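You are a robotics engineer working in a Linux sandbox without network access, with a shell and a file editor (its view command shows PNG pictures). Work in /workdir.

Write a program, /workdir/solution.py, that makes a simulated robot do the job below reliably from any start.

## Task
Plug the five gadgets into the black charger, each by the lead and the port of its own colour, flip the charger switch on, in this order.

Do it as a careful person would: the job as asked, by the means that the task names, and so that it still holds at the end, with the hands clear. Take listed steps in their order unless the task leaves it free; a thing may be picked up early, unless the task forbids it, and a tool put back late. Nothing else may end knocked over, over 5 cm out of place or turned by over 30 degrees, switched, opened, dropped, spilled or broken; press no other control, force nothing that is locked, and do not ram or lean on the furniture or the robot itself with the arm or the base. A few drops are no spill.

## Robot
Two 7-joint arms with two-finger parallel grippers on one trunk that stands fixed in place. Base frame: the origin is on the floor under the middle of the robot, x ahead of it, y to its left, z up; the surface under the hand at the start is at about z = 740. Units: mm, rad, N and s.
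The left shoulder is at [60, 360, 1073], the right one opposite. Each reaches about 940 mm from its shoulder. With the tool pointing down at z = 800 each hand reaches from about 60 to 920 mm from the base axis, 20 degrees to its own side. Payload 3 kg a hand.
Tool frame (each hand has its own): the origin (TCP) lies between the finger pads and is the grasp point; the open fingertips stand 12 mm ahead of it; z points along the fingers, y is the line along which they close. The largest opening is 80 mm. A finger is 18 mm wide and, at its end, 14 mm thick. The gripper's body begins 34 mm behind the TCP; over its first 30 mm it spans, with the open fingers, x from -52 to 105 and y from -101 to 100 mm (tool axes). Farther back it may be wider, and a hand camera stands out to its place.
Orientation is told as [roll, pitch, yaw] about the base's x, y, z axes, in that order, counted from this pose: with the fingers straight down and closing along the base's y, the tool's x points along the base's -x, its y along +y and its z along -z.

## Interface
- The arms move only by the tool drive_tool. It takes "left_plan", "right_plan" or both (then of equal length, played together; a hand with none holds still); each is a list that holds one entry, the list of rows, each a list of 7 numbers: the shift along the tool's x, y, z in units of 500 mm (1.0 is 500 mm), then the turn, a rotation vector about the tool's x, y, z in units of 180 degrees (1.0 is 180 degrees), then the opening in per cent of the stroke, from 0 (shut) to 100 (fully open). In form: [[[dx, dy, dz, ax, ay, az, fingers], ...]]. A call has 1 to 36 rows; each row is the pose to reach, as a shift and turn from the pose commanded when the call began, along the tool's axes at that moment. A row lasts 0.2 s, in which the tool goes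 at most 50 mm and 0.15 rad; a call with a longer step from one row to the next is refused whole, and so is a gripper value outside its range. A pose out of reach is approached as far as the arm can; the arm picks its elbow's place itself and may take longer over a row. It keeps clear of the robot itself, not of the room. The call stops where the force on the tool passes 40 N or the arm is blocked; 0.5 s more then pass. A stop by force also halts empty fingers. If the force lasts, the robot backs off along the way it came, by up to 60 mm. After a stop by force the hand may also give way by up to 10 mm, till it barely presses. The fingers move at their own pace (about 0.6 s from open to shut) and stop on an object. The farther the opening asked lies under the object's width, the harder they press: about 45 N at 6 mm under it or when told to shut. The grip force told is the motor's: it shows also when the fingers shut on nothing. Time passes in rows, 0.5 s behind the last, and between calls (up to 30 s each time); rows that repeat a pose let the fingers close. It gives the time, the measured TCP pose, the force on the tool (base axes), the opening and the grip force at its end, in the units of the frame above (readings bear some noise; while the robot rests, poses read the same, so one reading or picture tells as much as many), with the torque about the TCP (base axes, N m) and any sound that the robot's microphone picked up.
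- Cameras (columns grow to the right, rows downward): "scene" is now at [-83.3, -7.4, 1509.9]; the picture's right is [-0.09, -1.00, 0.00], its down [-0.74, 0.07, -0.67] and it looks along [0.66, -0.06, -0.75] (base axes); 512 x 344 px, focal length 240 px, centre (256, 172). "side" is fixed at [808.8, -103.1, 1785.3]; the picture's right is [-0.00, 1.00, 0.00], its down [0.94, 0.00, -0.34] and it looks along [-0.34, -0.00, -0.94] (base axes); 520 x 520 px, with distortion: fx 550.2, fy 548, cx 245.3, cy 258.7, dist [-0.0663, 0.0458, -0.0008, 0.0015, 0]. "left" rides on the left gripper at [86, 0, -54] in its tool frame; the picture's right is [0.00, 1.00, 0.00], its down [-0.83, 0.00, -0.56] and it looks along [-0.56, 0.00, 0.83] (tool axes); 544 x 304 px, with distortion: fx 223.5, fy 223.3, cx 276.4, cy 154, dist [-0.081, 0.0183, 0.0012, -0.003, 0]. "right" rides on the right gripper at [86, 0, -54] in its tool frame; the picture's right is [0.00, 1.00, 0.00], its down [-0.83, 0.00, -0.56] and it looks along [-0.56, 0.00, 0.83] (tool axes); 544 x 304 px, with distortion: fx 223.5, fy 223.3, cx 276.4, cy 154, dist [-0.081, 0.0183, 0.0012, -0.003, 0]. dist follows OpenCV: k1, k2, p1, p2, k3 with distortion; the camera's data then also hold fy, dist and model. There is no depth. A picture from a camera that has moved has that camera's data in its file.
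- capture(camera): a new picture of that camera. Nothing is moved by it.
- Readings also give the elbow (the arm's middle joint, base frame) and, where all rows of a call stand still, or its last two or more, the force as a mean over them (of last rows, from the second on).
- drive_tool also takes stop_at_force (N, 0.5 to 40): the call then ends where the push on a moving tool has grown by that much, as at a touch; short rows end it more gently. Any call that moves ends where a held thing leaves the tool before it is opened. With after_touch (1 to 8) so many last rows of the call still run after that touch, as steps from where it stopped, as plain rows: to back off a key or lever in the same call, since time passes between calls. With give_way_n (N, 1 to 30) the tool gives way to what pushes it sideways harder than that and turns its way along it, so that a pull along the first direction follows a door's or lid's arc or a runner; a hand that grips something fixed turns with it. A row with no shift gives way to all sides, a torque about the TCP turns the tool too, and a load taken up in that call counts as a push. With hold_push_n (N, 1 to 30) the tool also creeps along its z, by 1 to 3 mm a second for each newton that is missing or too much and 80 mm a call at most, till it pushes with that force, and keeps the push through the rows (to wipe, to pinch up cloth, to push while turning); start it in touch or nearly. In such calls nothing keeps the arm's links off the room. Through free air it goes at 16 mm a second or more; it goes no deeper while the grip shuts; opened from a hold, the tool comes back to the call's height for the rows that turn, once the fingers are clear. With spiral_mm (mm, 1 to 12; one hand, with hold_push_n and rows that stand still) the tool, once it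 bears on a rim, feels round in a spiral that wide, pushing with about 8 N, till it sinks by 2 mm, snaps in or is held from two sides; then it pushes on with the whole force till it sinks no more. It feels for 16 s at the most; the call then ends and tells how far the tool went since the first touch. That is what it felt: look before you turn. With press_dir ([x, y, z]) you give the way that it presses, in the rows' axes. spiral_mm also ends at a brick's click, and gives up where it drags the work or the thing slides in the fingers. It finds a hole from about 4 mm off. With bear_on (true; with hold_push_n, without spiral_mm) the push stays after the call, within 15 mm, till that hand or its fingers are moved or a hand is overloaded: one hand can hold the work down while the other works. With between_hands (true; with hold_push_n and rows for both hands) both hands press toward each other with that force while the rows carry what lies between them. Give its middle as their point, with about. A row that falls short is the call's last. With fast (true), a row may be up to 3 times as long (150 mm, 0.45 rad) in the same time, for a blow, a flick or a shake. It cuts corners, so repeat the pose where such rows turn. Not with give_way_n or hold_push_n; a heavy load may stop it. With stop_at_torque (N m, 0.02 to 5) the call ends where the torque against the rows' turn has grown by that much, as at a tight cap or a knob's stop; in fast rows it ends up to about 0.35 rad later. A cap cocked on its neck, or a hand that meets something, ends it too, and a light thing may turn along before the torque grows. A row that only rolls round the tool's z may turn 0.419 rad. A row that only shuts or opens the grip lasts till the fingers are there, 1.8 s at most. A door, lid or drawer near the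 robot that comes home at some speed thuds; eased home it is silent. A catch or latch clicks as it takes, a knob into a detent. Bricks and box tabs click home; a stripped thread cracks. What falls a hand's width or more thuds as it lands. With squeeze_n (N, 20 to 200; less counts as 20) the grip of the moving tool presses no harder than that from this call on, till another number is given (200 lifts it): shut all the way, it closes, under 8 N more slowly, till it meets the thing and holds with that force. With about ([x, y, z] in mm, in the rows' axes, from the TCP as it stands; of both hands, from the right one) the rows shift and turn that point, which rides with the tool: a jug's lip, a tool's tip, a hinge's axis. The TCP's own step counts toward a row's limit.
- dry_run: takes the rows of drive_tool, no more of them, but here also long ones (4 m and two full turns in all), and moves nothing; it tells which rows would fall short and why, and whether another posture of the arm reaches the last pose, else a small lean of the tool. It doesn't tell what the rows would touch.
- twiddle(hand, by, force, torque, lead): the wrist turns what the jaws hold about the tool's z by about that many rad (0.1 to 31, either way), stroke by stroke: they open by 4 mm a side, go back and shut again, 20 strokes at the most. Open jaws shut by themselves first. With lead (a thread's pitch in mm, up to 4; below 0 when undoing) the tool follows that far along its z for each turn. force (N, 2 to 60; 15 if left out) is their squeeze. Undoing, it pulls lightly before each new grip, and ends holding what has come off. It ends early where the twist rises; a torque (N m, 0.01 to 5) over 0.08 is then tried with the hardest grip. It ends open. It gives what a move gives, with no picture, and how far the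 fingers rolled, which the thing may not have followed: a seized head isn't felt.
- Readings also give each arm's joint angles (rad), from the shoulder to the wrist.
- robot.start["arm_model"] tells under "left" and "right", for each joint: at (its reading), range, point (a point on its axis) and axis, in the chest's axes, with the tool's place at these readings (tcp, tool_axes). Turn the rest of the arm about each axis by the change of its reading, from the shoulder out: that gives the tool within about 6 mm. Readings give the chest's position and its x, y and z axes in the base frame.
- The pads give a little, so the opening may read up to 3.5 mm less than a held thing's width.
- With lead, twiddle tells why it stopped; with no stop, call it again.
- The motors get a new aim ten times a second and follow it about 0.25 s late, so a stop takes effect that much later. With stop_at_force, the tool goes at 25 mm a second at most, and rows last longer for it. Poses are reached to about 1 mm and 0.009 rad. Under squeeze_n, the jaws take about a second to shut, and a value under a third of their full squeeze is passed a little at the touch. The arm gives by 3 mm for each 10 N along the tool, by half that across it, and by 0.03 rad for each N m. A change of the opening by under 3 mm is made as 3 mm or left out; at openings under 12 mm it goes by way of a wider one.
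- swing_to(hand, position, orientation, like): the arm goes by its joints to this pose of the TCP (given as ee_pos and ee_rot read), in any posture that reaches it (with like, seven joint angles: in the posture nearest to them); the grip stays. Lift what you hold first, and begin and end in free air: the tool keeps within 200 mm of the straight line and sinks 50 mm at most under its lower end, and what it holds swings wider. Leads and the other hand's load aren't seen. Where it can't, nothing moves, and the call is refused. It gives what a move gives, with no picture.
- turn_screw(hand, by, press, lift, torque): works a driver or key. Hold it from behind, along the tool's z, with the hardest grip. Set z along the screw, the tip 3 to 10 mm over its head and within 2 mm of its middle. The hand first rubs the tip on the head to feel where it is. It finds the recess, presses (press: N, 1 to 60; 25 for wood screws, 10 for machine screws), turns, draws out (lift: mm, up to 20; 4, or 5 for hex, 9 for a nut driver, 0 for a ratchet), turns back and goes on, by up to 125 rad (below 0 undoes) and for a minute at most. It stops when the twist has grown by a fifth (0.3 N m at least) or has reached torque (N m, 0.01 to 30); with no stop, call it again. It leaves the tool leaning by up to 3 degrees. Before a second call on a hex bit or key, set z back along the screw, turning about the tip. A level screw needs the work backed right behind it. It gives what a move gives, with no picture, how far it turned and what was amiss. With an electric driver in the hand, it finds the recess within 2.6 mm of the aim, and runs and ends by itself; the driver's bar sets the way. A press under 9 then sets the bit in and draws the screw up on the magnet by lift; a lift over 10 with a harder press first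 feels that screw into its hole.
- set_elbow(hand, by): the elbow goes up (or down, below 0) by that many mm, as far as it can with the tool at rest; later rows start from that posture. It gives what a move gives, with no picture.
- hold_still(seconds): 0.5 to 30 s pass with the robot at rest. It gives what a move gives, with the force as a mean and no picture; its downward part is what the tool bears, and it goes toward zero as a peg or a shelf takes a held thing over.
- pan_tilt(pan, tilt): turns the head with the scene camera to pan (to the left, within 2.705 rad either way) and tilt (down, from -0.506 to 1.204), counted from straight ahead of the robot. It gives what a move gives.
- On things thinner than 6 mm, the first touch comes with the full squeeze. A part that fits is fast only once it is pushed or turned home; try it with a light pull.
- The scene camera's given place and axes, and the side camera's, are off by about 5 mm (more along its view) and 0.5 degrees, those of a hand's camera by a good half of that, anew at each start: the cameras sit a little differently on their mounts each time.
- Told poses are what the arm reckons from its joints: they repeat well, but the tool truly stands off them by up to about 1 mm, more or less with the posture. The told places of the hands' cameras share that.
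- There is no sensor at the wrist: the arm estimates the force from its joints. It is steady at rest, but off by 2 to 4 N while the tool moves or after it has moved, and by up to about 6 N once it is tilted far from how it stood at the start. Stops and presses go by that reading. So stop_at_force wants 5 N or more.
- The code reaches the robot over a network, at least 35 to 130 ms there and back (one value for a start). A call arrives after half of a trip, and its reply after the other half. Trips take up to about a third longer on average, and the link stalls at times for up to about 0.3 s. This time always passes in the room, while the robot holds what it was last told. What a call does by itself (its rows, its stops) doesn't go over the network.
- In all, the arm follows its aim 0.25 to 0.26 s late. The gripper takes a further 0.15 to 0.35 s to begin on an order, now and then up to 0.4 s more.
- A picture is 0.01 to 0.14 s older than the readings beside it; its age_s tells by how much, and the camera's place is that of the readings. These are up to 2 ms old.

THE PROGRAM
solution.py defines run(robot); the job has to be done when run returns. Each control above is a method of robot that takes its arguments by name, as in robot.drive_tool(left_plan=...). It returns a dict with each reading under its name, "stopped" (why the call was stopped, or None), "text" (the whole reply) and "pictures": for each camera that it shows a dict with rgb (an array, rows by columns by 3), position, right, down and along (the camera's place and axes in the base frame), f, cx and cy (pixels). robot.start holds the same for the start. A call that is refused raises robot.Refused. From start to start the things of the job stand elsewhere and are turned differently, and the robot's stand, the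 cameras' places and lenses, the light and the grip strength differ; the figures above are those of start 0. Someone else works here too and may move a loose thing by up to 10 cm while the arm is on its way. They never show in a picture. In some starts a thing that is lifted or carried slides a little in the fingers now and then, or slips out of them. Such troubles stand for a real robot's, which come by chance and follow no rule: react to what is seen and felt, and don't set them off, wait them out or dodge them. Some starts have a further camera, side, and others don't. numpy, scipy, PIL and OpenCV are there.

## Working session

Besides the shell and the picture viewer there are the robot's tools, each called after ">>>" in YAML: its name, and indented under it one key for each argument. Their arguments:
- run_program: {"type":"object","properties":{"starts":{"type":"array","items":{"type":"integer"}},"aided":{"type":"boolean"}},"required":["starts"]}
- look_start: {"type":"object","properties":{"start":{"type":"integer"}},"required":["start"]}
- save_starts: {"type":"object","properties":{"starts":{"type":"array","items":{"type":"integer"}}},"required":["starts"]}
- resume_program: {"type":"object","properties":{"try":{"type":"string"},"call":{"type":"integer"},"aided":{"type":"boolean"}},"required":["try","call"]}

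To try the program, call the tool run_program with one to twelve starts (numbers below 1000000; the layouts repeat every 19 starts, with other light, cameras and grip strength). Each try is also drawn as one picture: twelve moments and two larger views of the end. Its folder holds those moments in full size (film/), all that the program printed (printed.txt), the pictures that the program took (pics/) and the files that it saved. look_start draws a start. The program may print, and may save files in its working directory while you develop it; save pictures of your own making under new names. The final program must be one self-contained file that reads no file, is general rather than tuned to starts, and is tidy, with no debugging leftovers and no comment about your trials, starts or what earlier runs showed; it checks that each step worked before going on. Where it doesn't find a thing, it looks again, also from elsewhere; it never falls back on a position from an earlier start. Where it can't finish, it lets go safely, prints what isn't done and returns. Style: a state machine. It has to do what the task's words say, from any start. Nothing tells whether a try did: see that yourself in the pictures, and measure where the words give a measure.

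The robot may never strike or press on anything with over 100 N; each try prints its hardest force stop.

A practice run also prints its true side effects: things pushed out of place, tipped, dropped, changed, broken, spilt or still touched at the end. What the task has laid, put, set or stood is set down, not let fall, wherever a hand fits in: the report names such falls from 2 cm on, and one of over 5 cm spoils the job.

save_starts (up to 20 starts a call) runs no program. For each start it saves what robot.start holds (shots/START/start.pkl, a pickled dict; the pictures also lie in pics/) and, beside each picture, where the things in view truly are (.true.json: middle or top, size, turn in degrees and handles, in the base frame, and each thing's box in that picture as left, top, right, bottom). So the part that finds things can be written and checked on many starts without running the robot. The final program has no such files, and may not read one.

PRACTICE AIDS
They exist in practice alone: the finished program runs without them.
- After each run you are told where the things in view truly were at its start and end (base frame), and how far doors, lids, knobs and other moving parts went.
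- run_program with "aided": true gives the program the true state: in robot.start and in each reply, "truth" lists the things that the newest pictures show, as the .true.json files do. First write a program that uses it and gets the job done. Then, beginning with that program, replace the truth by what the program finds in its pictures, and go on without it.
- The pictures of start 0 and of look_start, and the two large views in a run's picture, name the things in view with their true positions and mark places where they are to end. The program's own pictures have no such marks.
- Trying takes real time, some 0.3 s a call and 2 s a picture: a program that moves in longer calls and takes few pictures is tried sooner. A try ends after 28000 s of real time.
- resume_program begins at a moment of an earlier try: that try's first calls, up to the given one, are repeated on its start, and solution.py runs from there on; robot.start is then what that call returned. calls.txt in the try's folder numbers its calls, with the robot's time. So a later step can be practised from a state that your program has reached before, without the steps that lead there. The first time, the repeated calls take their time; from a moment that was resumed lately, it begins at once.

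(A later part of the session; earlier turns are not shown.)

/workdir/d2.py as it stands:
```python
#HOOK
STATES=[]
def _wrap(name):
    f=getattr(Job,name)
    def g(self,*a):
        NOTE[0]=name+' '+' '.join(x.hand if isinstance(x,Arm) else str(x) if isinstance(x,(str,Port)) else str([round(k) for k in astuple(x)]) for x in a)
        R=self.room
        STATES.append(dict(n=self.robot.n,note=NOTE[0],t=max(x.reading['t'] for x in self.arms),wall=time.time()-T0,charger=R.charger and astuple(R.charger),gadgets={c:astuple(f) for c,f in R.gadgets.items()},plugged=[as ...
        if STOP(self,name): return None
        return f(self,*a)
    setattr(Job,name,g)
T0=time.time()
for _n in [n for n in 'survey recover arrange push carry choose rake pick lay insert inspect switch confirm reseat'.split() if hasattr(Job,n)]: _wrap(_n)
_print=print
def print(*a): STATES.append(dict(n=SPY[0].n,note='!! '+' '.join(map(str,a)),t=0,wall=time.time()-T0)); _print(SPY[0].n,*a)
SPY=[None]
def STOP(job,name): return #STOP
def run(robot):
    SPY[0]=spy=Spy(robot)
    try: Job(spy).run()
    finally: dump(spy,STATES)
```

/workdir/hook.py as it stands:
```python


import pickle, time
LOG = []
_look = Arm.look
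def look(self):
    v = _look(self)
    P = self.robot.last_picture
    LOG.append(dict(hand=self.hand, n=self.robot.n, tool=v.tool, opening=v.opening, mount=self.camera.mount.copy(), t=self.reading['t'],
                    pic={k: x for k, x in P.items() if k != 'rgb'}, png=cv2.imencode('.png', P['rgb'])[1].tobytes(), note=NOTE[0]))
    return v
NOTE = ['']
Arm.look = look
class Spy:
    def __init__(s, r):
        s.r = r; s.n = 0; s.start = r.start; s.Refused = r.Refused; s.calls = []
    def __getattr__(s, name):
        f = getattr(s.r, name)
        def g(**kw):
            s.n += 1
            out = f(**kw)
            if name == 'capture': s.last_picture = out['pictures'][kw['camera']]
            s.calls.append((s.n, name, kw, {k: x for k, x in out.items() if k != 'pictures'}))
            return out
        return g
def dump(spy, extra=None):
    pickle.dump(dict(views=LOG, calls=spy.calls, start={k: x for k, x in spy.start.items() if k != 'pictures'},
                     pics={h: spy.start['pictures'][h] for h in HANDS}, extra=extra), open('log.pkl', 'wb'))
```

```bash
cd /workdir && ls && wc -l src/* && cat build.sh mk.sh && ls runs | tail -20
```

```text
build.sh
cam.py
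col.py
core.py
d1.py
d2.py
d3.py
dev.py
hook.py
lib0.py
m1.py
m2.py
mk.sh
mont.py
pics
rooms.pkl
runs
shots
show.py
solution.py
src
start0
t1.py
t10.py
t11.py
t12.py
t13.py
t14.py
t15.py
t16.py
t2.py
t3.py
t4.py
t5.py
t6.py
t7.py
t8.py
t9.py
tl.py
v
vw.py
x5.pkl
   28 src/a_head.py
   72 src/b_geom.py
   69 src/c_shapes.py
  240 src/d_view.py
  156 src/e_fit.py
  182 src/f_arm.py
  177 src/g_room.py
  250 src/h_plan.py
  352 src/i_job.py
 1526 total
#!/bin/bash
# build.sh [dev]: concatenate the parts
cd /workdir; cat src/[a-y]_*.py > core.py
if [ "$1" = final ]; then cp core.py solution.py; elif [ -n "$1" ]; then cat core.py $1 > solution.py; fi
#!/bin/bash
# mk.sh [stop condition]: dev build with logging
cd /workdir; ./build.sh
python - "$1" <<'P'
import sys
s=open('d2.py').read().replace('#HOOK',open('hook.py').read()).replace('#STOP',sys.argv[1] or 'False')
open('solution.py','w').write(open('core.py').read()+s)
P
python -c "import ast;ast.parse(open('solution.py').read())"
006_start0
008_start28
008_start3
008_start31
008_start7
009_start114
009_start115
009_start116
009_start117
009_start118
009_start119
009_start120
009_start121
009_start122
009_start123
010_start0
010_start1
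010_start3
010_start7
011_start0
```

```bash
cd /workdir && cat src/a_*.py src/b_*.py src/c_*.py
```

```text
"""Plug five gadgets into a charger, each by the lead of its colour, then switch it on.

The program is a state machine (class Job):

    SURVEY -> ARRANGE -> PLUG -> INSPECT -> SWITCH -> CONFIRM -> done

Everything is located with the hand cameras, by fitting models of the things to colour
maps. Each gadget is first backed against the batten, which takes the push of its plug.
Plugs are held from behind, with the hand leaning so that it clears the tall gadgets.

Units are mm, N and degrees. Each thing has a frame on the table: for a gadget or the
charger it lies under the port, with u pointing into the port, v to the left and z up; for
a plug it lies under the middle of the body, with u pointing along the pin.
"""
import itertools
from collections import Counter
from dataclasses import astuple, dataclass, replace
from functools import cached_property, lru_cache, partial

import cv2
import numpy as np
from scipy.optimize import least_squares, linear_sum_assignment, nnls
from scipy.spatial.transform import Rotation

HANDS = ("left", "right")
COLOURS = ("red", "pink", "yellow", "green", "blue")
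UP = np.array([0.0, 0.0, 1.0])


# --------------------------------------------------------------------------- geometry

def heading(yaw):
    return np.array([np.cos(np.radians(yaw)), np.sin(np.radians(yaw)), 0.0])


def wrap(angle):
    return (angle + 180.0) % 360.0 - 180.0


def ramp(x, zero, one):
    return np.clip((x - zero) / (one - zero), 0.0, 1.0)


def box(u0, u1, v0, v1, z0, z1):
    return np.array(list(itertools.product((u0, u1), (v0, v1), (z0, z1))), float)


def rounded(u0, u1, v0, v1, z0, z1, radius):
    """Points on the corners of a box with rounded edges."""
    core = box(u0 + radius, u1 - radius, v0 + radius, v1 - radius, z0 + radius, z1 - radius)
    ways = box(0, 1, 0, 1, 0, 1)[1:]
    ways /= np.linalg.norm(ways, axis=1, keepdims=True)
    return (core[:, None] + radius * box(-1, 1, -1, 1, -1, 1)[:, None] * ways).reshape(-1, 3)


@dataclass(frozen=True)
class Frame:
    """An upright frame on the table."""
    x: float
    y: float
    z: float
    yaw: float

    @classmethod
    def at(cls, point, yaw):
        return cls(*map(float, point), float(yaw))

    @cached_property
    def origin(self):
        return np.array([self.x, self.y, self.z])

    @cached_property
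    def axes(self):
        return np.column_stack([heading(self.yaw), heading(self.yaw + 90), UP])

    def to_base(self, points):
        return np.asarray(points, float) @ self.axes.T + self.origin

    def to_local(self, points):
        return (np.asarray(points, float) - self.origin) @ self.axes

    def shifted(self, du=0.0, dv=0.0, turn=0.0):
        return Frame.at(self.to_base([du, dv, 0.0]), self.yaw + turn)

    def distance(self, other):
        return float(np.hypot(self.x - other.x, self.y - other.y))



def grid(*axes):
    """Every combination of the values along the axes, as points."""
    return np.stack(np.meshgrid(*axes, indexing="ij"), axis=-1).astype(float)


def surface(limits, spacing=12.0):
    """Points all over the faces of a box."""
    limits = np.reshape(limits, (3, 2))
    points = grid(*[np.linspace(low, high, int((high - low) / spacing) + 2)
                    for low, high in limits]).reshape(-1, 3)
    return points[(points[:, :, None] == limits).any(axis=(1, 2))]


# --------------------------------------------------------------------------- shapes

PORT_HEIGHT = 27.8
RING = (6.1, 12.0)                   # inner and outer radius of a port's ring
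PAD = (9.5, -5.5, 9.4, 8.75)         # a pad's front, rear, depth and half width

SOCKETS = np.arange(-2, 3) * 38.0    # v of the charger's ports
SWITCH = np.array([43.4, -70.3, 60.0])
CHARGER = ((0, 76, -101, 101, 0, 55), (28, 58, -81, -60, 55, 63), (25, 51, -117, 117, 0, 8))
BATTEN = (87, 106, -468, 468, 0, 42)  # in the charger's frame

PLUG_HALF, PLUG_AXIS, PIN = 14.0, 6.0, 9.0
PLUG_BODY = rounded(-PLUG_HALF, PLUG_HALF, -6, 6, 0, 12, 2.0)
SEATED_PLUG = (-42, 0, -6, 6, 15, PORT_HEIGHT + 6)  # in its port's frame
PLUG_TAIL = np.vstack([box(-14, -14, -3.5, 3.5, 2.5, 9.5), box(-25, -25, -2.5, 2.5, 3.5, 8.5)])


@dataclass(frozen=True)
class Gadget:
    """A gadget: its coloured base, the boxes (u, v and z limits) of what stands on it, how
    it is held from above, its side of the charger, and how far its lead reaches."""
    depth: float
    width: float
    height: float
    upper: tuple
    hold: tuple                      # the point between the pads
    hold_width: float
    hold_yaws: tuple                 # 0: the pads take its sides, 90: its front and back
    side: int
    lead: float

    @cached_property
    def base(self):
        return rounded(*self.boxes[0], 6.3)

    @cached_property
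    def boxes(self):
        return ((0, self.depth, -self.width / 2, self.width / 2, 0, self.height),) + self.upper

    @cached_property
    def points(self):
        return np.vstack([surface(limits) for limits in self.boxes])


GADGETS = {
    "blue": Gadget(88, 83, 50, ((40, 86, -40, 40, 50, 144), (10, 34, 4, 28, 50, 150),
                                (-6, 26, 12, 20, 150, 212), (12, 34, -30, -8, 50, 57)),
                   (63, -14, 128), 46, (90,), 1, 400),
    "pink": Gadget(77, 72, 49, ((23, 63, -19, 19, 49, 168), (7, 42, -20, 20, 128, 170)),
                   (38, 0, 149), 40, (0,), 1, 310),
    "yellow": Gadget(70.5, 84, 128, ((-4, 0, -34, 34, 50, 66),), (35.3, 0, 111), 70.5, (90,), -1, 340),
    "green": Gadget(75, 70, 49, ((8, 68, -27, 27, 49, 150), (-18, 68, -17, 17, 148, 169)),
                    (37, 0, 160), 34, (0,), -1, 380),
    "red": Gadget(78, 78, 45, ((33, 47, -7, 7, 45, 100), (33, 47, -49, 49, 122, 174),
                               (33, 47, -42, 42, 106, 190), (33, 47, -26, 26, 99, 197)),
                  (40, 0, 183), 12, (90, 55, 125, 40, 140), -1, 460),
}


def finger_solids(opening):
    solids = []
    for side in (-1, 1):
        def slab(half, near, far, z):
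            return box(-half, half, side * (opening / 2 + near), side * (opening / 2 + far), z, z)
        solids += [np.vstack([slab(9, 0, 14, 10), slab(9, 0, 15, -6)]),
                   np.vstack([slab(9, 7, 17, -5), slab(11, 17, 28, -34)])]
    return solids
```

```bash
cd /workdir && cat src/d_*.py src/e_*.py
```

```text
# --------------------------------------------------------------------------- pictures

# Hue window and the saturations at which a pixel counts as none and as all of the colour.
PAINT = {
    "red": (-9, 8, 0.20, 0.55),
    "pink": (-62, -8, 0.09, 0.32),
    "yellow": (39, 85, 0.22, 0.60),
    "green": (98, 168, 0.14, 0.42),
    "blue": (208, 233, 0.26, 0.46),
    "orange": (17, 30, 0.50, 0.68),
}


def told_place(picture):
    axes = np.column_stack([picture["right"], picture["down"], picture["along"]])
    return np.array(picture["position"], float), Rotation.from_matrix(axes).as_matrix()


class Camera:
    """Lens, colour cast and mounting of a hand camera, from a picture taken at rest."""
    MARGIN = np.array([24, 12])

    def __init__(self, picture, tool):
        origin, axes = told_place(picture)
        self.tool = (tool.position - origin) @ axes, axes.T @ tool.rotation
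        lens = np.array([[picture["f"], 0, picture["cx"]],
                         [0, picture.get("fy", picture["f"]), picture["cy"]], [0, 0, 1]], float)
        ideal = lens.copy()
        ideal[:2, 2] += self.MARGIN
        size = np.array(picture["rgb"].shape[1::-1])
        self.focal, self.centre = np.diag(ideal)[:2], ideal[:2, 2]
        self.maps = cv2.initUndistortRectifyMap(
            lens, np.array(picture.get("dist", np.zeros(5)), float), None, ideal,
            tuple(map(int, size + 2 * self.MARGIN)), cv2.CV_32FC1)
        self.inside = np.all([(m > 1) & (m < n - 2) for m, n in zip(self.maps, size)], axis=0)
        self.mount = np.zeros(6)
        pixels = picture["rgb"].reshape(-1, 3).astype(np.float32)
        top = pixels.max(axis=1)
        grey = pixels[(pixels.min(axis=1) > 0.7 * top) & (top > 60) & (top < 245)]
        self.cast = (np.median(grey / grey.mean(axis=1, keepdims=True), axis=0)
                     if len(grey) > 500 else np.ones(3, np.float32))


class View:
    """An undistorted, white-balanced picture, and where it was taken from."""

    def __init__(self, camera, picture, opening):
        self.camera, self.opening = camera, opening
        self.rgb = cv2.remap(picture["rgb"].astype(np.float32), *camera.maps,
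                             cv2.INTER_CUBIC).clip(0, 255) / camera.cast
        self.told = origin, axes = told_place(picture)
        self.tool = origin + axes @ camera.tool[0], axes @ camera.tool[1]
        self.remount(camera.mount)

    def remount(self, mount):
        origin, axes = self.told
        self.origin = origin + axes @ mount[:3]
        self.axes = axes @ Rotation.from_rotvec(mount[3:], degrees=True).as_matrix()

    def from_tool(self, points):
        return np.asarray(points, float) @ self.tool[1].T + self.tool[0]

    def depth(self, points):
        return (np.asarray(points) - self.origin) @ self.axes[:, 2]

    def project(self, points):
        local = (np.asarray(points) - self.origin) @ self.axes
        return (local[..., :2] / np.maximum(local[..., 2:], 3.0) * self.camera.focal
                + self.camera.centre)

    def hit(self, pixels, point, normal=UP):
        """Where the rays through the pixels meet a plane."""
        flat = (np.asarray(pixels, float) - self.camera.centre) / self.camera.focal
        rays = flat @ self.axes[:, :2].T + self.axes[:, 2]
        return self.origin + rays * (((point - self.origin) @ normal) / (rays @ normal))[..., None]

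    def sample(self, image, points):
        """Values of a map of this view at points in space; zero outside the picture."""
        points = np.asarray(points)
        pixels = self.project(points).astype(np.float32)
        pixels[self.depth(points) < 5] = -9
        values = cv2.remap(image.astype(np.float32, copy=False),
                           pixels.reshape(-1, pixels.shape[-2], 2), None, cv2.INTER_LINEAR)
        return values.reshape(points.shape[:-1] + image.shape[2:])

    def outline(self, corners):
        return cv2.convexHull(self.project(corners).astype(np.float32))[:, 0]

    def cover(self, solids, grow=0):
        """Mask of the pixels that convex solids cover."""
        mask = np.zeros(self.rgb.shape[:2], np.uint8)
        for corners in solids:
            if self.depth(corners).max() > 5:
                cv2.fillConvexPoly(mask, self.outline(corners).clip(-9e3, 9e3).round()
                                   .astype(np.int32), 1)
        return cv2.dilate(mask, np.ones((2 * grow + 1,) * 2, np.uint8)) > 0

    @cached_property
    def clear(self):
        """Mask of the pixels that show the room rather than the hand's own fingers."""
        fingers = [self.from_tool(corners) for corners in finger_solids(self.opening)]
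        return self.camera.inside & ~self.cover(fingers, grow=1)

    @cached_property
    def paint(self):
        """For each colour, how much of each pixel it fills."""
        hue, saturation, value = cv2.split(
            cv2.cvtColor(cv2.GaussianBlur(self.rgb, (0, 0), 0.6), cv2.COLOR_RGB2HSV))
        hue = (hue + 90) % 360 - 90
        lit = ramp(value, 18, 32)
        return {name: (ramp(hue, low - 2, low + 2) * ramp(hue, high + 2, high - 2)
                       * ramp(saturation, none, full) * lit).astype(np.float32)
                for name, (low, high, none, full) in PAINT.items()}

    @cached_property
    def any_paint(self):
        return np.max([self.paint[colour] for colour in COLOURS], axis=0)

    def foreign(self, colour):
        """Mask of the pixels on or next to a lead or gadget of another colour."""
        others = np.max([self.paint[c] for c in COLOURS if c != colour], axis=0)
        solid = cv2.morphologyEx((others > 0.6).astype(np.uint8), cv2.MORPH_OPEN, np.ones((2, 2)))
        return (cv2.dilate(solid, np.ones((3, 3))) > 0) & (self.paint[colour] < 0.7)


def strongest_rise(profiles, steps):
    """Place and steepness of the strongest rise in each row of profiles."""
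    slope = np.gradient(cv2.GaussianBlur(profiles, (9, 1), 1.2), axis=1)
    rows, peak = np.arange(len(slope)), slope[:, 1:-1].argmax(axis=1) + 1
    before, top, after = (slope[rows, peak + k] for k in (-1, 0, 1))
    shift = np.clip(0.5 * (after - before) / np.maximum(2 * top - before - after, 1e-6), -1, 1)
    return steps[peak] + shift * (steps[1] - steps[0]), top


def profiles(image, pixels, normals, steps):
    """Values of a picture along lines through the pixels."""
    at = (pixels[:, None] + normals[:, None] * steps[:, None]).astype(np.float32)
    return cv2.remap(image.astype(np.float32, copy=False), at, None, cv2.INTER_LINEAR)


def pad_edges(view):
    """Points on the edges of the dark finger pads, and the edges' normals in the picture."""
    half, (front, rear, depth, wide) = view.opening / 2, PAD
    points, along, outward = [], [], []
    for side, share in itertools.product((-1, 1), np.linspace(0.25, 0.8, 6)):
        y = side * (half + share * depth)
        points += [(wide, y, front), (-wide, y, rear),
                   (wide, side * (half + depth), rear + share * (front - rear))]
        along += [(0, 1, 0), (0, 1, 0), (0, 0, 1)]
        outward += [(0, 0, 1), (0, 0, -1), (0, side, 0)]
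    pixels, along, outward = (view.project(view.from_tool(np.add(points, step)))
                              for step in (0, along, outward))
    normals = (along - pixels)[:, ::-1] * [1, -1]
    normals /= np.linalg.norm(normals, axis=1, keepdims=True)
    normals *= np.sign(np.sum(normals * (outward - pixels), axis=1))[:, None]
    return view.from_tool(points), normals


def calibrate(views):
    """Find how a hand camera truly sits from where it sees its own pads. True if it fits."""
    shifts = np.array(list(itertools.product(range(-10, 11), range(-10, 11), range(-14, 15, 2))))
    contrast, edges = 0, []
    for view in views:
        view.remount(np.zeros(6))
        points, normals = pad_edges(view)
        grey = np.sqrt(view.rgb.mean(axis=2))
        pixels = view.project(points - (shifts @ view.axes.T)[:, None]).astype(np.float32)
        outside, inside = (cv2.remap(grey, (pixels + step * normals).astype(np.float32), None,
                                     cv2.INTER_LINEAR) for step in (2, -2))
        contrast = contrast + (outside - inside).clip(-3, 3).sum(axis=1)
        edges.append((view, points, normals, grey))
    found, steps = [], np.arange(-5, 5.1, 0.5)
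    for view, points, normals, grey in edges:
        pixels = view.project(points - view.axes @ shifts[np.argmax(contrast)])
        offset, steepness = strongest_rise(profiles(grey, pixels, normals, steps), steps)
        found.append((view, points, pixels + normals * offset[:, None], normals, steepness > 0.15))

    def misfit(guess):
        errors = []
        for view, points, pixels, normals, good in found:
            view.remount(guess[:6])
            errors.append((np.sum((pixels - view.project(points)) * normals, axis=1)
                           - guess[6])[good])
        return np.concatenate(errors)

    spread = np.array([3, 3, 4, 0.06, 0.06, 0.15, 0.5])
    fit = least_squares(lambda guess: np.r_[misfit(guess), 0.5 * guess / spread], np.zeros(7),
                        loss="soft_l1", f_scale=0.5)
    good = np.sum(np.abs(misfit(fit.x)) < 0.8) > 0.7 * len(points) * len(views)
    if good:
        views[0].camera.mount = fit.x[:6]
    for view in views:
        view.remount(view.camera.mount)
    return good


def fit_ring(view, centre, yaw, signal, search=8.0):
    """Centre of the port ring near a point of an upright face, or None if none shows there.

    The signal is a map of the view in which the ring is brighter than the face.
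    """
    normal, side = heading(yaw), heading(yaw + 90)
    sight = centre - view.origin
    if sight @ normal < 0.3 * np.linalg.norm(sight) or view.depth(centre) < 20:
        return None
    inner, outer = RING
    reach = np.arange(-search - 16, search + 16.1, 0.5)
    plane = centre + reach[None, :, None] * side + reach[:, None, None] * UP
    radius = np.hypot(*np.meshgrid(*[np.arange(-16, 16.1, 0.5)] * 2))
    pattern = ramp(radius, inner - 1, inner + 1) * ramp(radius, outer + 1, outer - 1)
    match = cv2.matchTemplate(view.sample(signal, plane), pattern.astype(np.float32),
                              cv2.TM_CCOEFF_NORMED)
    _, likeness, _, (column, row) = cv2.minMaxLoc(match)
    if likeness < 0.45:
        return None
    centre = plane[row + 32, column + 32]
    angles = np.linspace(0, 2 * np.pi, 40, endpoint=False)
    spokes = np.column_stack([np.cos(angles), np.sin(angles)])
    steps = np.arange(-2.5, 2.6, 0.25)
    for _ in range(2):
        rows, offsets, strengths = [], [], []
        for edge, sense in ((inner, 1), (outer, -1)):
            line = centre + (spokes @ [side, UP])[:, None] * (edge + steps)[:, None]
            offset, strength = strongest_rise(sense * view.sample(signal, line), steps)
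            rows.append(np.column_stack([spokes, np.tile([sense > 0, sense < 0], (40, 1))]))
            offsets.append(offset)
            strengths.append(strength / max(np.percentile(strength, 70), 1e-6)
                             * (view.sample(view.clear, line).min(axis=1) > 0.5))
        rows, offsets = np.vstack(rows), np.concatenate(offsets)
        strong = np.concatenate(strengths) > 0.4
        weight = strong * 1.0
        for _ in range(5):
            shift = np.linalg.lstsq(rows * weight[:, None], offsets * weight, rcond=None)[0]
            error = rows @ shift - offsets
            weight = strong / np.hypot(1, error / 0.3) ** 2
        centre = centre + shift[:2] @ [side, UP]
    on_circle = np.mean(strong & (np.abs(error) < 0.7))
    return centre if on_circle > 0.5 and abs(shift[3]) < 1.5 else None



def trace_outline(view, frame, solids, colour, screen, reach):
    """Points on a model's outline, the pixels at which its colour ends there, the outline's
    normals in the picture, and whether an end was found."""
    points, normals = [], []
    for corners in solids:
        if view.depth(frame.to_base(corners)).min() < 15:
            continue
        pixels = view.project(frame.to_base(corners))
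        hull = cv2.convexHull(pixels.astype(np.float32), returnPoints=False)[:, 0]
        others = view.cover([frame.to_base(c) for c in solids if c is not corners], 1)
        for a, b in zip(hull, np.roll(hull, -1)):
            edge = pixels[b] - pixels[a]
            length = np.linalg.norm(edge)
            count = min(int(length / 1.5), 14)
            normal = edge[::-1] * [1, -1] / max(length, 1e-6)
            for share in (np.arange(count) + 0.5) / max(count, 1):
                column, row = (pixels[a] + share * edge).round().astype(int)
                if (0 <= row < others.shape[0] and 0 <= column < others.shape[1]
                        and not others[row, column] and not screen[row, column]):
                    points.append(corners[a] + share * (corners[b] - corners[a]))
                    normals.append(normal)
    if len(points) < 4:
        return None
    points, normals = np.array(points), np.array(normals)
    pixels = view.project(frame.to_base(points))
    span = 2.5 + reach * view.camera.focal[0] / view.depth(frame.origin)
    steps = np.arange(-span, span + 0.1, 0.5)
    offset, steepness = strongest_rise(
        -profiles(view.paint[colour], pixels, normals, steps), steps)
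    return points, pixels + normals * offset[:, None], normals, steepness > 0.04


def fit_outline(views, frame, solids, colour, screens, reaches=(8, 4, 2, 1)):
    """Shift and turn a model on the table till its outline lies on the edges of its colour.

    Screens are masks of what stands in the way in each view. Returns the frame and the share
    of the outline that is confirmed.
    """
    for reach in reaches:
        traces = [(view, trace) for view, screen in zip(views, screens)
                  if (trace := trace_outline(view, frame, solids, colour, screen, reach))]
        if not traces:
            return frame, 0.0
        found = np.concatenate([trace[3] for _, trace in traces])

        def misfit(guess):
            return np.concatenate([
                np.sum((view.project(guess.to_base(points)) - pixels) * normals, axis=1)
                for view, (points, pixels, normals, _) in traces])

        error = misfit(frame)
        slopes = np.column_stack([misfit(frame.shifted(*step)) - error for step in np.eye(3)]
                                 + [np.ones(len(error))])
        weight = found * 1.0
        for _ in range(6):
            rows = slopes * weight[:, None]
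            step = np.linalg.solve(rows.T @ slopes + np.diag([0.02, 0.02, 0.02, 10]),
                                   -rows.T @ error)
            weight = found / (1 + ((error + slopes @ step) / 0.7) ** 2)
        frame = frame.shifted(*step[:3])
    return frame, float(np.mean(found & (np.abs(error + slopes @ step) < 1.2)))


def find_charger(views, table):
    """The charger's frame, from its row of coloured rings and its orange switch."""
    places = grid(np.arange(400, 1000, 2), np.arange(-500, 500, 2), [table])[:, :, 0]
    spokes = [np.cos(a) * heading(90) + np.sin(a) * UP for a in np.arange(6) * np.pi / 3]
    rings = switch = 0
    for view in views:
        paint = view.any_paint * view.clear
        on, off = (np.mean([view.sample(paint, places + PORT_HEIGHT * UP + radius * spoke)
                            for spoke in spokes], axis=0) for radius in (9, 17))
        hole = view.sample(paint, places + PORT_HEIGHT * UP)
        rings = rings + np.maximum(on - off - 0.5 * hole, 0) ** 2
        switch = switch + view.sample(view.paint["orange"] * view.clear, places + SWITCH)
    row = sum(np.roll(np.sqrt(rings), int(v / 2), axis=1) for v in SOCKETS)
    rough = Frame.at(places.reshape(-1, 3)[np.argmax(cv2.blur(row, (3, 3)) ** 2
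                                                     * cv2.blur(switch, (9, 9)))], 0)
    frame = fit_rings(views, rough, SOCKETS, True, spread=(10, 10, 0.1, 2))
    return frame and replace(frame, z=table)


def fit_rings(views, frame, places, bright, spread):
    """Move a frame (within a spread of u, v, z and yaw) so that the rings at these places of
    its face lie where they are seen. None unless they show in two views."""
    seen = []
    for view, v in itertools.product(views, places):
        signal = view.rgb.max(axis=2) if bright else view.rgb.min(axis=2)
        centre = fit_ring(view, frame.to_base([0, v, PORT_HEIGHT]), frame.yaw, signal, 9)
        if centre is not None:
            seen.append((view, v, view.project(centre)))
    if len({view for view, _, _ in seen}) < 2:
        return None

    def moved(step):
        return Frame.at(frame.to_base(step[:3]), frame.yaw + step[3])

    def misfit(step):
        return np.concatenate([view.project(moved(step).to_base([0, v, PORT_HEIGHT])) - pixel
                               for view, v, pixel in seen] + [0.4 * step / spread])

    return moved(least_squares(misfit, np.zeros(4), loss="soft_l1", f_scale=0.5).x)


def oriented_template():
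    """Points around a plug, and weights that tell where its colour should and shouldn't be."""
    length = np.linspace(-11, 11, 7)
    parts = ((length, (-3.5, 0, 3.5), 1.0), (length, (-11, 11), -0.7),
             ((20, 24, 28), (-4, 0, 4), -0.5), ((-17, -20, -23, -26), (0,), 0.3),
             ((-22, -27), (-8, 8), -0.2))
    points = [grid(u, v, [PLUG_AXIS]).reshape(-1, 3) for u, v, _ in parts]
    weights = [np.full(len(p), part[2] / len(p)) for p, part in zip(points, parts)]
    return np.vstack(points), np.concatenate(weights)


def find_plugs(view, colour, screen, centre, radius):
    """Plugs of a colour that lie within a radius of a point of the table, as (score, frame)."""
    reach = np.arange(-radius, radius, 1.5)
    points = centre + grid(reach, reach, [PLUG_AXIS])[:, :, 0]
    sight = points - view.origin
    steep = np.linalg.norm(sight[..., :2], axis=2) < -1.5 * sight[..., 2]
    paint = view.paint[colour] * ~screen
    thick = cv2.blur(view.sample(paint, points) * steep, (7, 7))
    thick -= cv2.blur(thick, (31, 31))
    paint = np.where(view.foreign(colour) | screen, np.maximum(paint, 0.4), paint)
    template, weights = oriented_template()
    offsets = grid(np.arange(-12, 13, 2), (-2, 0, 2), [0]).reshape(-1, 1, 3)
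    found = []
    for _ in range(6):
        row, column = np.unravel_index(np.argmax(thick), thick.shape)
        if thick[row, column] < 0.35:
            break
        cv2.circle(thick, (int(column), int(row)), 9, 0, -1)
        frames = [Frame.at(points[row, column] - PLUG_AXIS * UP, yaw) for yaw in range(0, 360, 8)]
        scores = view.sample(paint, [f.to_base(template + offsets) for f in frames]) @ weights
        turn, shift = np.unravel_index(np.argmax(scores), scores.shape)
        if scores[turn, shift] < 0.55:
            continue
        frame, confirmed = fit_outline(
            [view], frames[turn].shifted(*offsets[shift, 0, :2]), [PLUG_BODY, PLUG_TAIL], colour,
            [screen | view.foreign(colour)], (2, 1, 0.5))
        found.append((scores[turn, shift] * confirmed, replace(frame, yaw=wrap(frame.yaw))))
    return distinct(found)


def distinct(plugs):
    """The best of the (score, frame) pairs that lie at each place, the best first."""
    kept = []
    for score, frame in sorted(plugs, key=lambda plug: -plug[0]):
        if all(frame.distance(other) > 11 and (abs(other.to_local(frame.origin)[1]) > 8
                                               or frame.distance(other) > 30)
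               for _, other in kept):
            kept.append((score, frame))
    return kept
```

```bash
cd /workdir && cat src/f_*.py src/g_*.py
```

```text
# --------------------------------------------------------------------------- arms

FINGERS_DOWN = np.diag([-1.0, 1.0, -1.0])
SHOULDER, REACH = np.array([60.0, 360.0, 1073.0]), 716.0


@dataclass(frozen=True)
class Pose:
    """A place of the tool. Its camera is behind it, seen along the yaw; with a lean, the
    fingers point forward as well as down, and with a roll to the left."""
    x: float
    y: float
    z: float
    yaw: float = 0.0
    lean: float = 0.0
    roll: float = 0.0

    @classmethod
    def at(cls, point, yaw=0.0, lean=0.0, roll=0.0):
        return cls(*map(float, point), float(yaw), float(lean), float(roll))

    @cached_property
    def position(self):
        return np.array([self.x, self.y, self.z])

    @cached_property
    def rotation(self):
        return Rotation.from_euler("ZYX", [self.yaw, -self.lean, self.roll],
                                   degrees=True).as_matrix() @ FINGERS_DOWN

    def moved(self, shift):
        return Pose.at(self.position + shift, self.yaw, self.lean, self.roll)

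    def at_least(self, height):
        return replace(self, z=max(self.z, height))


def between(poses, step, turn):
    """Poses along a path, at most a step and a turn apart, without the first."""
    path = []
    for start, end in zip(poses, poses[1:]):
        first, change = np.array(astuple(start)), np.subtract(astuple(end), astuple(start))
        count = int(np.ceil(max(np.linalg.norm(change[:3]) / step,
                                np.abs(change[3:]).sum() / turn, 1e-6)))
        path += [Pose(*(first + change * (k + 1) / count)) for k in range(count)]
    return path


@lru_cache
def hand_points(opening):
    """The hand's surface in the tool frame: first the fingers, then all the rest."""
    fingers = np.vstack([np.vstack([corners, (corners[:8] + corners[8:]) / 2])
                         for corners in finger_solids(opening)])
    camera = [(x, y, z) for y in (-14, 0, 14) for x, z in (
        (96, -47), (77, -60), (108, -66), (89, -79), (86, -53), (102, -56), (70, -71), (70, -85),
        (55, -77), (55, -91), (40, -83), (40, -97))]
    return fingers, np.vstack([surface((-21, 21, -101, 101, -100, -34)), camera,
                               surface((-31, 31, -96, 96, -165, -100), 16),
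                               surface((-52, -30, -18, 18, -81, -45))])


class Arm:
    """One arm, moved to poses in the base frame."""

    def __init__(self, robot, hand):
        self.robot, self.hand = robot, hand
        self.side = 1 if hand == "left" else -1
        self.shoulder = SHOULDER * [1, self.side, 1]
        self.reading = robot.start
        self.aim = Pose(0, 0, 0)
        self.aim = self.measured
        self.opening = self.width
        self.camera = Camera(robot.start["pictures"][hand], self.aim)

    def read(self, name):
        return np.array(self.reading[f"{self.hand}_{name}"], float)

    @property
    def measured(self):
        roll, pitch, yaw = np.degrees(self.read("ee_rot"))
        return Pose.at(self.read("ee_pos"), self.aim.yaw + wrap(yaw - self.aim.yaw), -pitch, roll)

    @property
    def width(self):
        return float(self.read("grip_width"))

    @property
    def force(self):
        return self.read("contact_force")

    def azimuth(self, pose):
        return np.degrees(np.arctan2(pose.y - self.shoulder[1], pose.x - self.shoulder[0]))

    def wound(self, pose):
        """The pose with its yaw counted within the wrist's range."""
        middle = self.azimuth(pose) - 61 * self.side
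        return replace(pose, yaw=middle + wrap(pose.yaw - middle))

    def wrist(self, pose):
        axis = pose.rotation[:, 2]
        flange = pose.position - 207 * axis
        inward = self.shoulder - flange
        inward -= axis * (inward @ axis)
        return flange + 88 * inward / np.linalg.norm(inward)

    def strain(self, pose):
        """How near a pose is to the end of the arm's or the wrist's range; over 1 is beyond."""
        turn = abs(wrap(pose.yaw - self.azimuth(pose) + 61 * self.side))
        return max(np.linalg.norm(self.wrist(pose) - self.shoulder) / REACH, turn / 160)

    def balls(self, pose, opening, fingers=True):
        """Centres and radii of balls that outline the hand, the wrist and the forearm."""
        tips, rest = hand_points(round(opening))
        points = (np.vstack([tips, rest]) if fingers else rest) @ pose.rotation.T + pose.position
        wrist = self.wrist(pose)
        forearm = self.shoulder + 250 * UP - wrist
        thick = ([pose.position - back * pose.rotation[:, 2] for back in (140, 175, 210)]
                 + [wrist + length * forearm / np.linalg.norm(forearm) for length in (0, 60, 130)])
        return np.vstack([points, thick]), np.r_[np.zeros(len(points)), 50, 55, 55, 70, 70, 70]

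    def plan(self, path):
        axes = self.aim.rotation
        return {f"{self.hand}_plan": [[
            [*map(float, (pose.position - self.aim.position) @ axes / 500),
             *map(float, Rotation.from_matrix(axes.T @ pose.rotation).as_rotvec() / np.pi),
             float(np.clip(self.opening / 0.8, 0, 100))] for pose in path]]}

    def reaches(self, *poses):
        """Whether the arm could follow a path from where it is."""
        path = between((self.aim,) + poses, 250, 40)
        try:
            return "fall short" not in self.robot.dry_run(**self.plan(path))["text"]
        except self.robot.Refused:
            return False

    def move(self, *poses, opening=None, step=45.0, rest=0, **options):
        """Follow a path and rest for some rows. False if the arm is stopped or falls short."""
        if opening is not None:
            self.opening = opening
        path = between((self.aim,) + poses, step, min(8.0, step / 3))
        path += [poses[-1] if poses else self.aim] * rest
        for first in range(0, len(path), 22):
            part = path[first:first + 22]
            self.reading = self.robot.drive_tool(**self.plan(part), **options)
            self.aim = part[-1]
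            if self.reading["stopped"] or self.lag > 14:
                self.aim = self.measured
                return False
        return True

    @property
    def lag(self):
        return float(np.linalg.norm(self.aim.position - self.measured.position))

    def settle(self):
        """Take up what is left between the aim and the measured pose, in free air."""
        goal = self.aim
        for _ in range(3):
            self.aim = self.measured
            if np.linalg.norm(goal.position - self.aim.position) < 0.35:
                break
            self.move(goal, rest=2)
        self.aim = goal

    def press(self, start, direction, lead, limit):
        """Push along the line from a pose, never aiming more than a lead ahead of the tool, till
        it gets no farther or passes a limit. Returns how far along the line it is."""
        before, depth = -np.inf, (self.measured.position - start.position) @ direction
        while before + 0.3 < depth < limit:
            self.move(start.moved((depth + lead) * direction), step=2, rest=1)
            before, depth = depth, (self.measured.position - start.position) @ direction
        return float(depth)

    def grip(self, opening, **options):
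        """Open or shut the fingers and wait for them."""
        self.move(opening=opening, rest=6, **options)

    def look(self):
        picture = self.robot.capture(camera=self.hand)["pictures"][self.hand]
        return View(self.camera, picture, self.width)


# --------------------------------------------------------------------------- the room

@dataclass(frozen=True)
class Port:
    colour: str
    on_charger: bool

    def __str__(self):
        return f"the {self.colour} " + ("port of the charger" if self.on_charger else "gadget")


PORTS = [Port(colour, on_charger) for colour in COLOURS for on_charger in (True, False)]


def seat_in(frame):
    """The frame of a plug that is home in the port with this frame."""
    return Frame.at(frame.to_base([-PLUG_HALF, 0, PORT_HEIGHT - PLUG_AXIS]), frame.yaw)


class Room:
    """What is known of the things on the table, and the space that they take."""

    def __init__(self):
        self.table = 740.0
        self.charger = None
        self.gadgets = {}
        self.ring_colours = np.zeros((len(COLOURS), len(SOCKETS)))
        self.loose = {colour: [] for colour in COLOURS}
        self.plugged = set()
        self.overviews = []

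    def things(self):
        things = {colour: (frame, GADGETS[colour].boxes) for colour, frame in self.gadgets.items()}
        if self.charger:
            things.update(charger=(self.charger, CHARGER), batten=(self.charger, (BATTEN,)))
        things.update({port: (self.frame(port), (SEATED_PLUG,)) for port in self.plugged})
        return things

    def socket(self, colour):
        """The v of the charger's port with this colour's ring."""
        _, order = linear_sum_assignment(self.ring_colours, maximize=True)
        return SOCKETS[order[COLOURS.index(colour)]]

    def frame(self, port):
        if port.on_charger:
            return self.charger.shifted(dv=self.socket(port.colour))
        return self.gadgets[port.colour]

    def seat(self, port):
        return seat_in(self.frame(port))

    def slot(self, colour, v, gap=0.0):
        """The frame of a gadget that stands with its back to the batten."""
        return self.charger.shifted(BATTEN[0] - GADGETS[colour].depth - gap, v)

    def stance(self, colour):
        """A gadget's gap to the batten, the v of its back, and its turn."""
        frame = self.gadgets[colour]
        u, v, _ = self.charger.to_local(frame.to_base([GADGETS[colour].depth, 0, 0]))
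        return BATTEN[0] - u, v, wrap(frame.yaw - self.charger.yaw)

    def is_backed(self, colour, slack=1.0):
        gap, v, turn = self.stance(colour)
        return (-8 < gap < 3 * slack and abs(turn) < 1.6 * slack and abs(v) < BATTEN[3] - 15
                and abs(v - self.socket(colour)) < GADGETS[colour].lead + 20)

    def clearance(self, points, radii=0.0, without=()):
        """How far balls stay from the nearest thing; below zero if they are in it."""
        radii = np.broadcast_to(radii, len(points))
        low = points[:, 2] - radii < self.table + 250
        points, radii, least = points[low], radii[low], 30.0
        for name, (frame, boxes) in self.things().items():
            if name in without:
                continue
            local, limits = frame.to_local(points), np.reshape(boxes, (-1, 3, 2))
            near = (np.maximum(limits[..., 0].min(axis=0) - local, local - limits[..., 1].max(axis=0))
                    .max(axis=1) - radii < least)
            if near.any():
                out = np.maximum(limits[:, None, :, 0] - local[near],
                                 local[near] - limits[:, None, :, 1])
                distance = np.linalg.norm(out.clip(0), axis=2) + out.max(axis=2).clip(None, 0)
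                least = min(least, float((distance - radii[near]).min()))
        return least

    def hand_clearance(self, arm, poses, opening, without=(), fingers=True):
        path = poses[:1] + between(poses, 20, 10)
        points, radii = map(np.concatenate, zip(*[arm.balls(pose, opening, fingers)
                                                  for pose in path]))
        lowest = min(np.min(hand_points(0)[1] @ pose.rotation[2]) + pose.z for pose in path)
        return min(self.clearance(points, radii, without), lowest - self.table - 8)

    def gadget_clearance(self, colour, frames, without=()):
        points = np.vstack([frame.to_base(GADGETS[colour].points) for frame in frames])
        return self.clearance(points, without=(colour, *without))

    def screen(self, view, point=None, without=()):
        """Mask of what the fingers and the things cover; with a point, only of those things
        that may stand in front of it."""
        solids = []
        for name, (frame, boxes) in self.things().items():
            for limits in boxes[name in without:]:
                if point is not None and name not in without:
                    ends = frame.to_local([view.origin, point])[:, :2]
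                    if ((ends < limits[0:4:2]).all(axis=0) | (ends > limits[1:4:2]).all(axis=0)).any():
                        continue
                if limits[1] > 0 or point is None:
                    solids.append(frame.to_base(box(*limits)))
        return view.cover(solids, grow=1) | ~view.clear

    def fit_gadget(self, views, colour, frame, reaches=(10, 5, 2, 1)):
        """Fit a gadget from a guess. Keeps the fit, and returns the share that is confirmed."""
        self.gadgets[colour] = frame
        middle = frame.to_base([GADGETS[colour].depth / 2, 0, 0])
        screens = [self.screen(view, middle, (colour,)) for view in views]
        self.gadgets[colour], confirmed = fit_outline(views, frame, [GADGETS[colour].base], colour,
                                                      screens, reaches)
        return confirmed

    def find_gadgets(self, views):
        """Find all gadgets anew. Returns the colours of those that aren't found."""
        places = grid(np.arange(350, 1080, 6), np.arange(-700, 700, 6), [self.table])[:, :, 0]
        for colour in COLOURS:
            votes, looks = 0, 1
            for view, height in itertools.product(views, (12, 40)):
                paint = cv2.morphologyEx(view.paint[colour], cv2.MORPH_OPEN, np.ones((4, 4)))
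                votes = votes + view.sample(paint * view.clear, places + height * UP)
                looks = looks + view.sample(view.clear, places + height * UP)
            middle = places.reshape(-1, 3)[np.argmax(cv2.blur(votes / looks, (9, 9)))]
            self.gadgets[colour] = Frame.at(middle, 0).shifted(-GADGETS[colour].depth / 2)
        missing = []
        for colour in COLOURS:
            half, fits = GADGETS[colour].depth / 2, []
            for guess in [self.gadgets[colour].shifted(half, 0, turn).shifted(-half)
                          for turn in (-28, 0, 28)]:
                self.fit_gadget(views, colour, guess, (14, 8, 4))
                fits.append((self.fit_gadget(views, colour, self.gadgets[colour], (3, 1.5)),
                             self.gadgets[colour]))
            confirmed, self.gadgets[colour] = max(fits, key=lambda fit: fit[0])
            if confirmed < 0.35:
                missing.append(colour)
        return missing

    def read_rings(self, view):
        """Add what a view shows of the colours of the charger's rings."""
        angles = np.linspace(0, 2 * np.pi, 12, endpoint=False)
        ring = np.column_stack([0 * angles, 9 * np.cos(angles), 9 * np.sin(angles) + PORT_HEIGHT])
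        points = self.charger.to_base(ring + np.outer(SOCKETS, [0, 1, 0])[:, None])
        if self.charger.to_local(view.origin)[0] < -80:
            shown = ~self.screen(view, self.charger.origin, ("charger",))
            self.ring_colours += [view.sample(view.paint[colour] * shown, points).mean(axis=1)
                                  for colour in COLOURS]

    def plugs_in(self, view, colour, centre, radius):
        """The plugs that lie on the table near a point, as (score, frame)."""
        return [(score, frame) for score, frame
                in find_plugs(view, colour, self.screen(view), centre, radius) if score > 0.55]

    def wanted(self, colour):
        """How many plugs of a colour are still to go in."""
        return 2 - sum(port.colour == colour for port in self.plugged)

    def find_loose(self, views, colour):
        middle = np.array([550, 0, self.table])
        plugs = distinct([plug for view in views for plug in self.plugs_in(view, colour, middle, 650)])
        self.loose[colour] = [frame for _, frame in plugs[:self.wanted(colour)]]

    def cords(self, points):
        """How much of any lead lay at these points when they were last seen from above."""
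        amount = np.full(np.shape(points)[:-1], 0.15)
        for view in self.overviews[-8:]:
            sight = points - view.origin
            seen = ((view.sample(view.clear, points) > 0.9)
                    & (np.linalg.norm(sight[..., :2], axis=-1) < -1.3 * sight[..., 2]))
            amount[seen] = view.sample(view.any_paint, points)[seen]
        return amount
```

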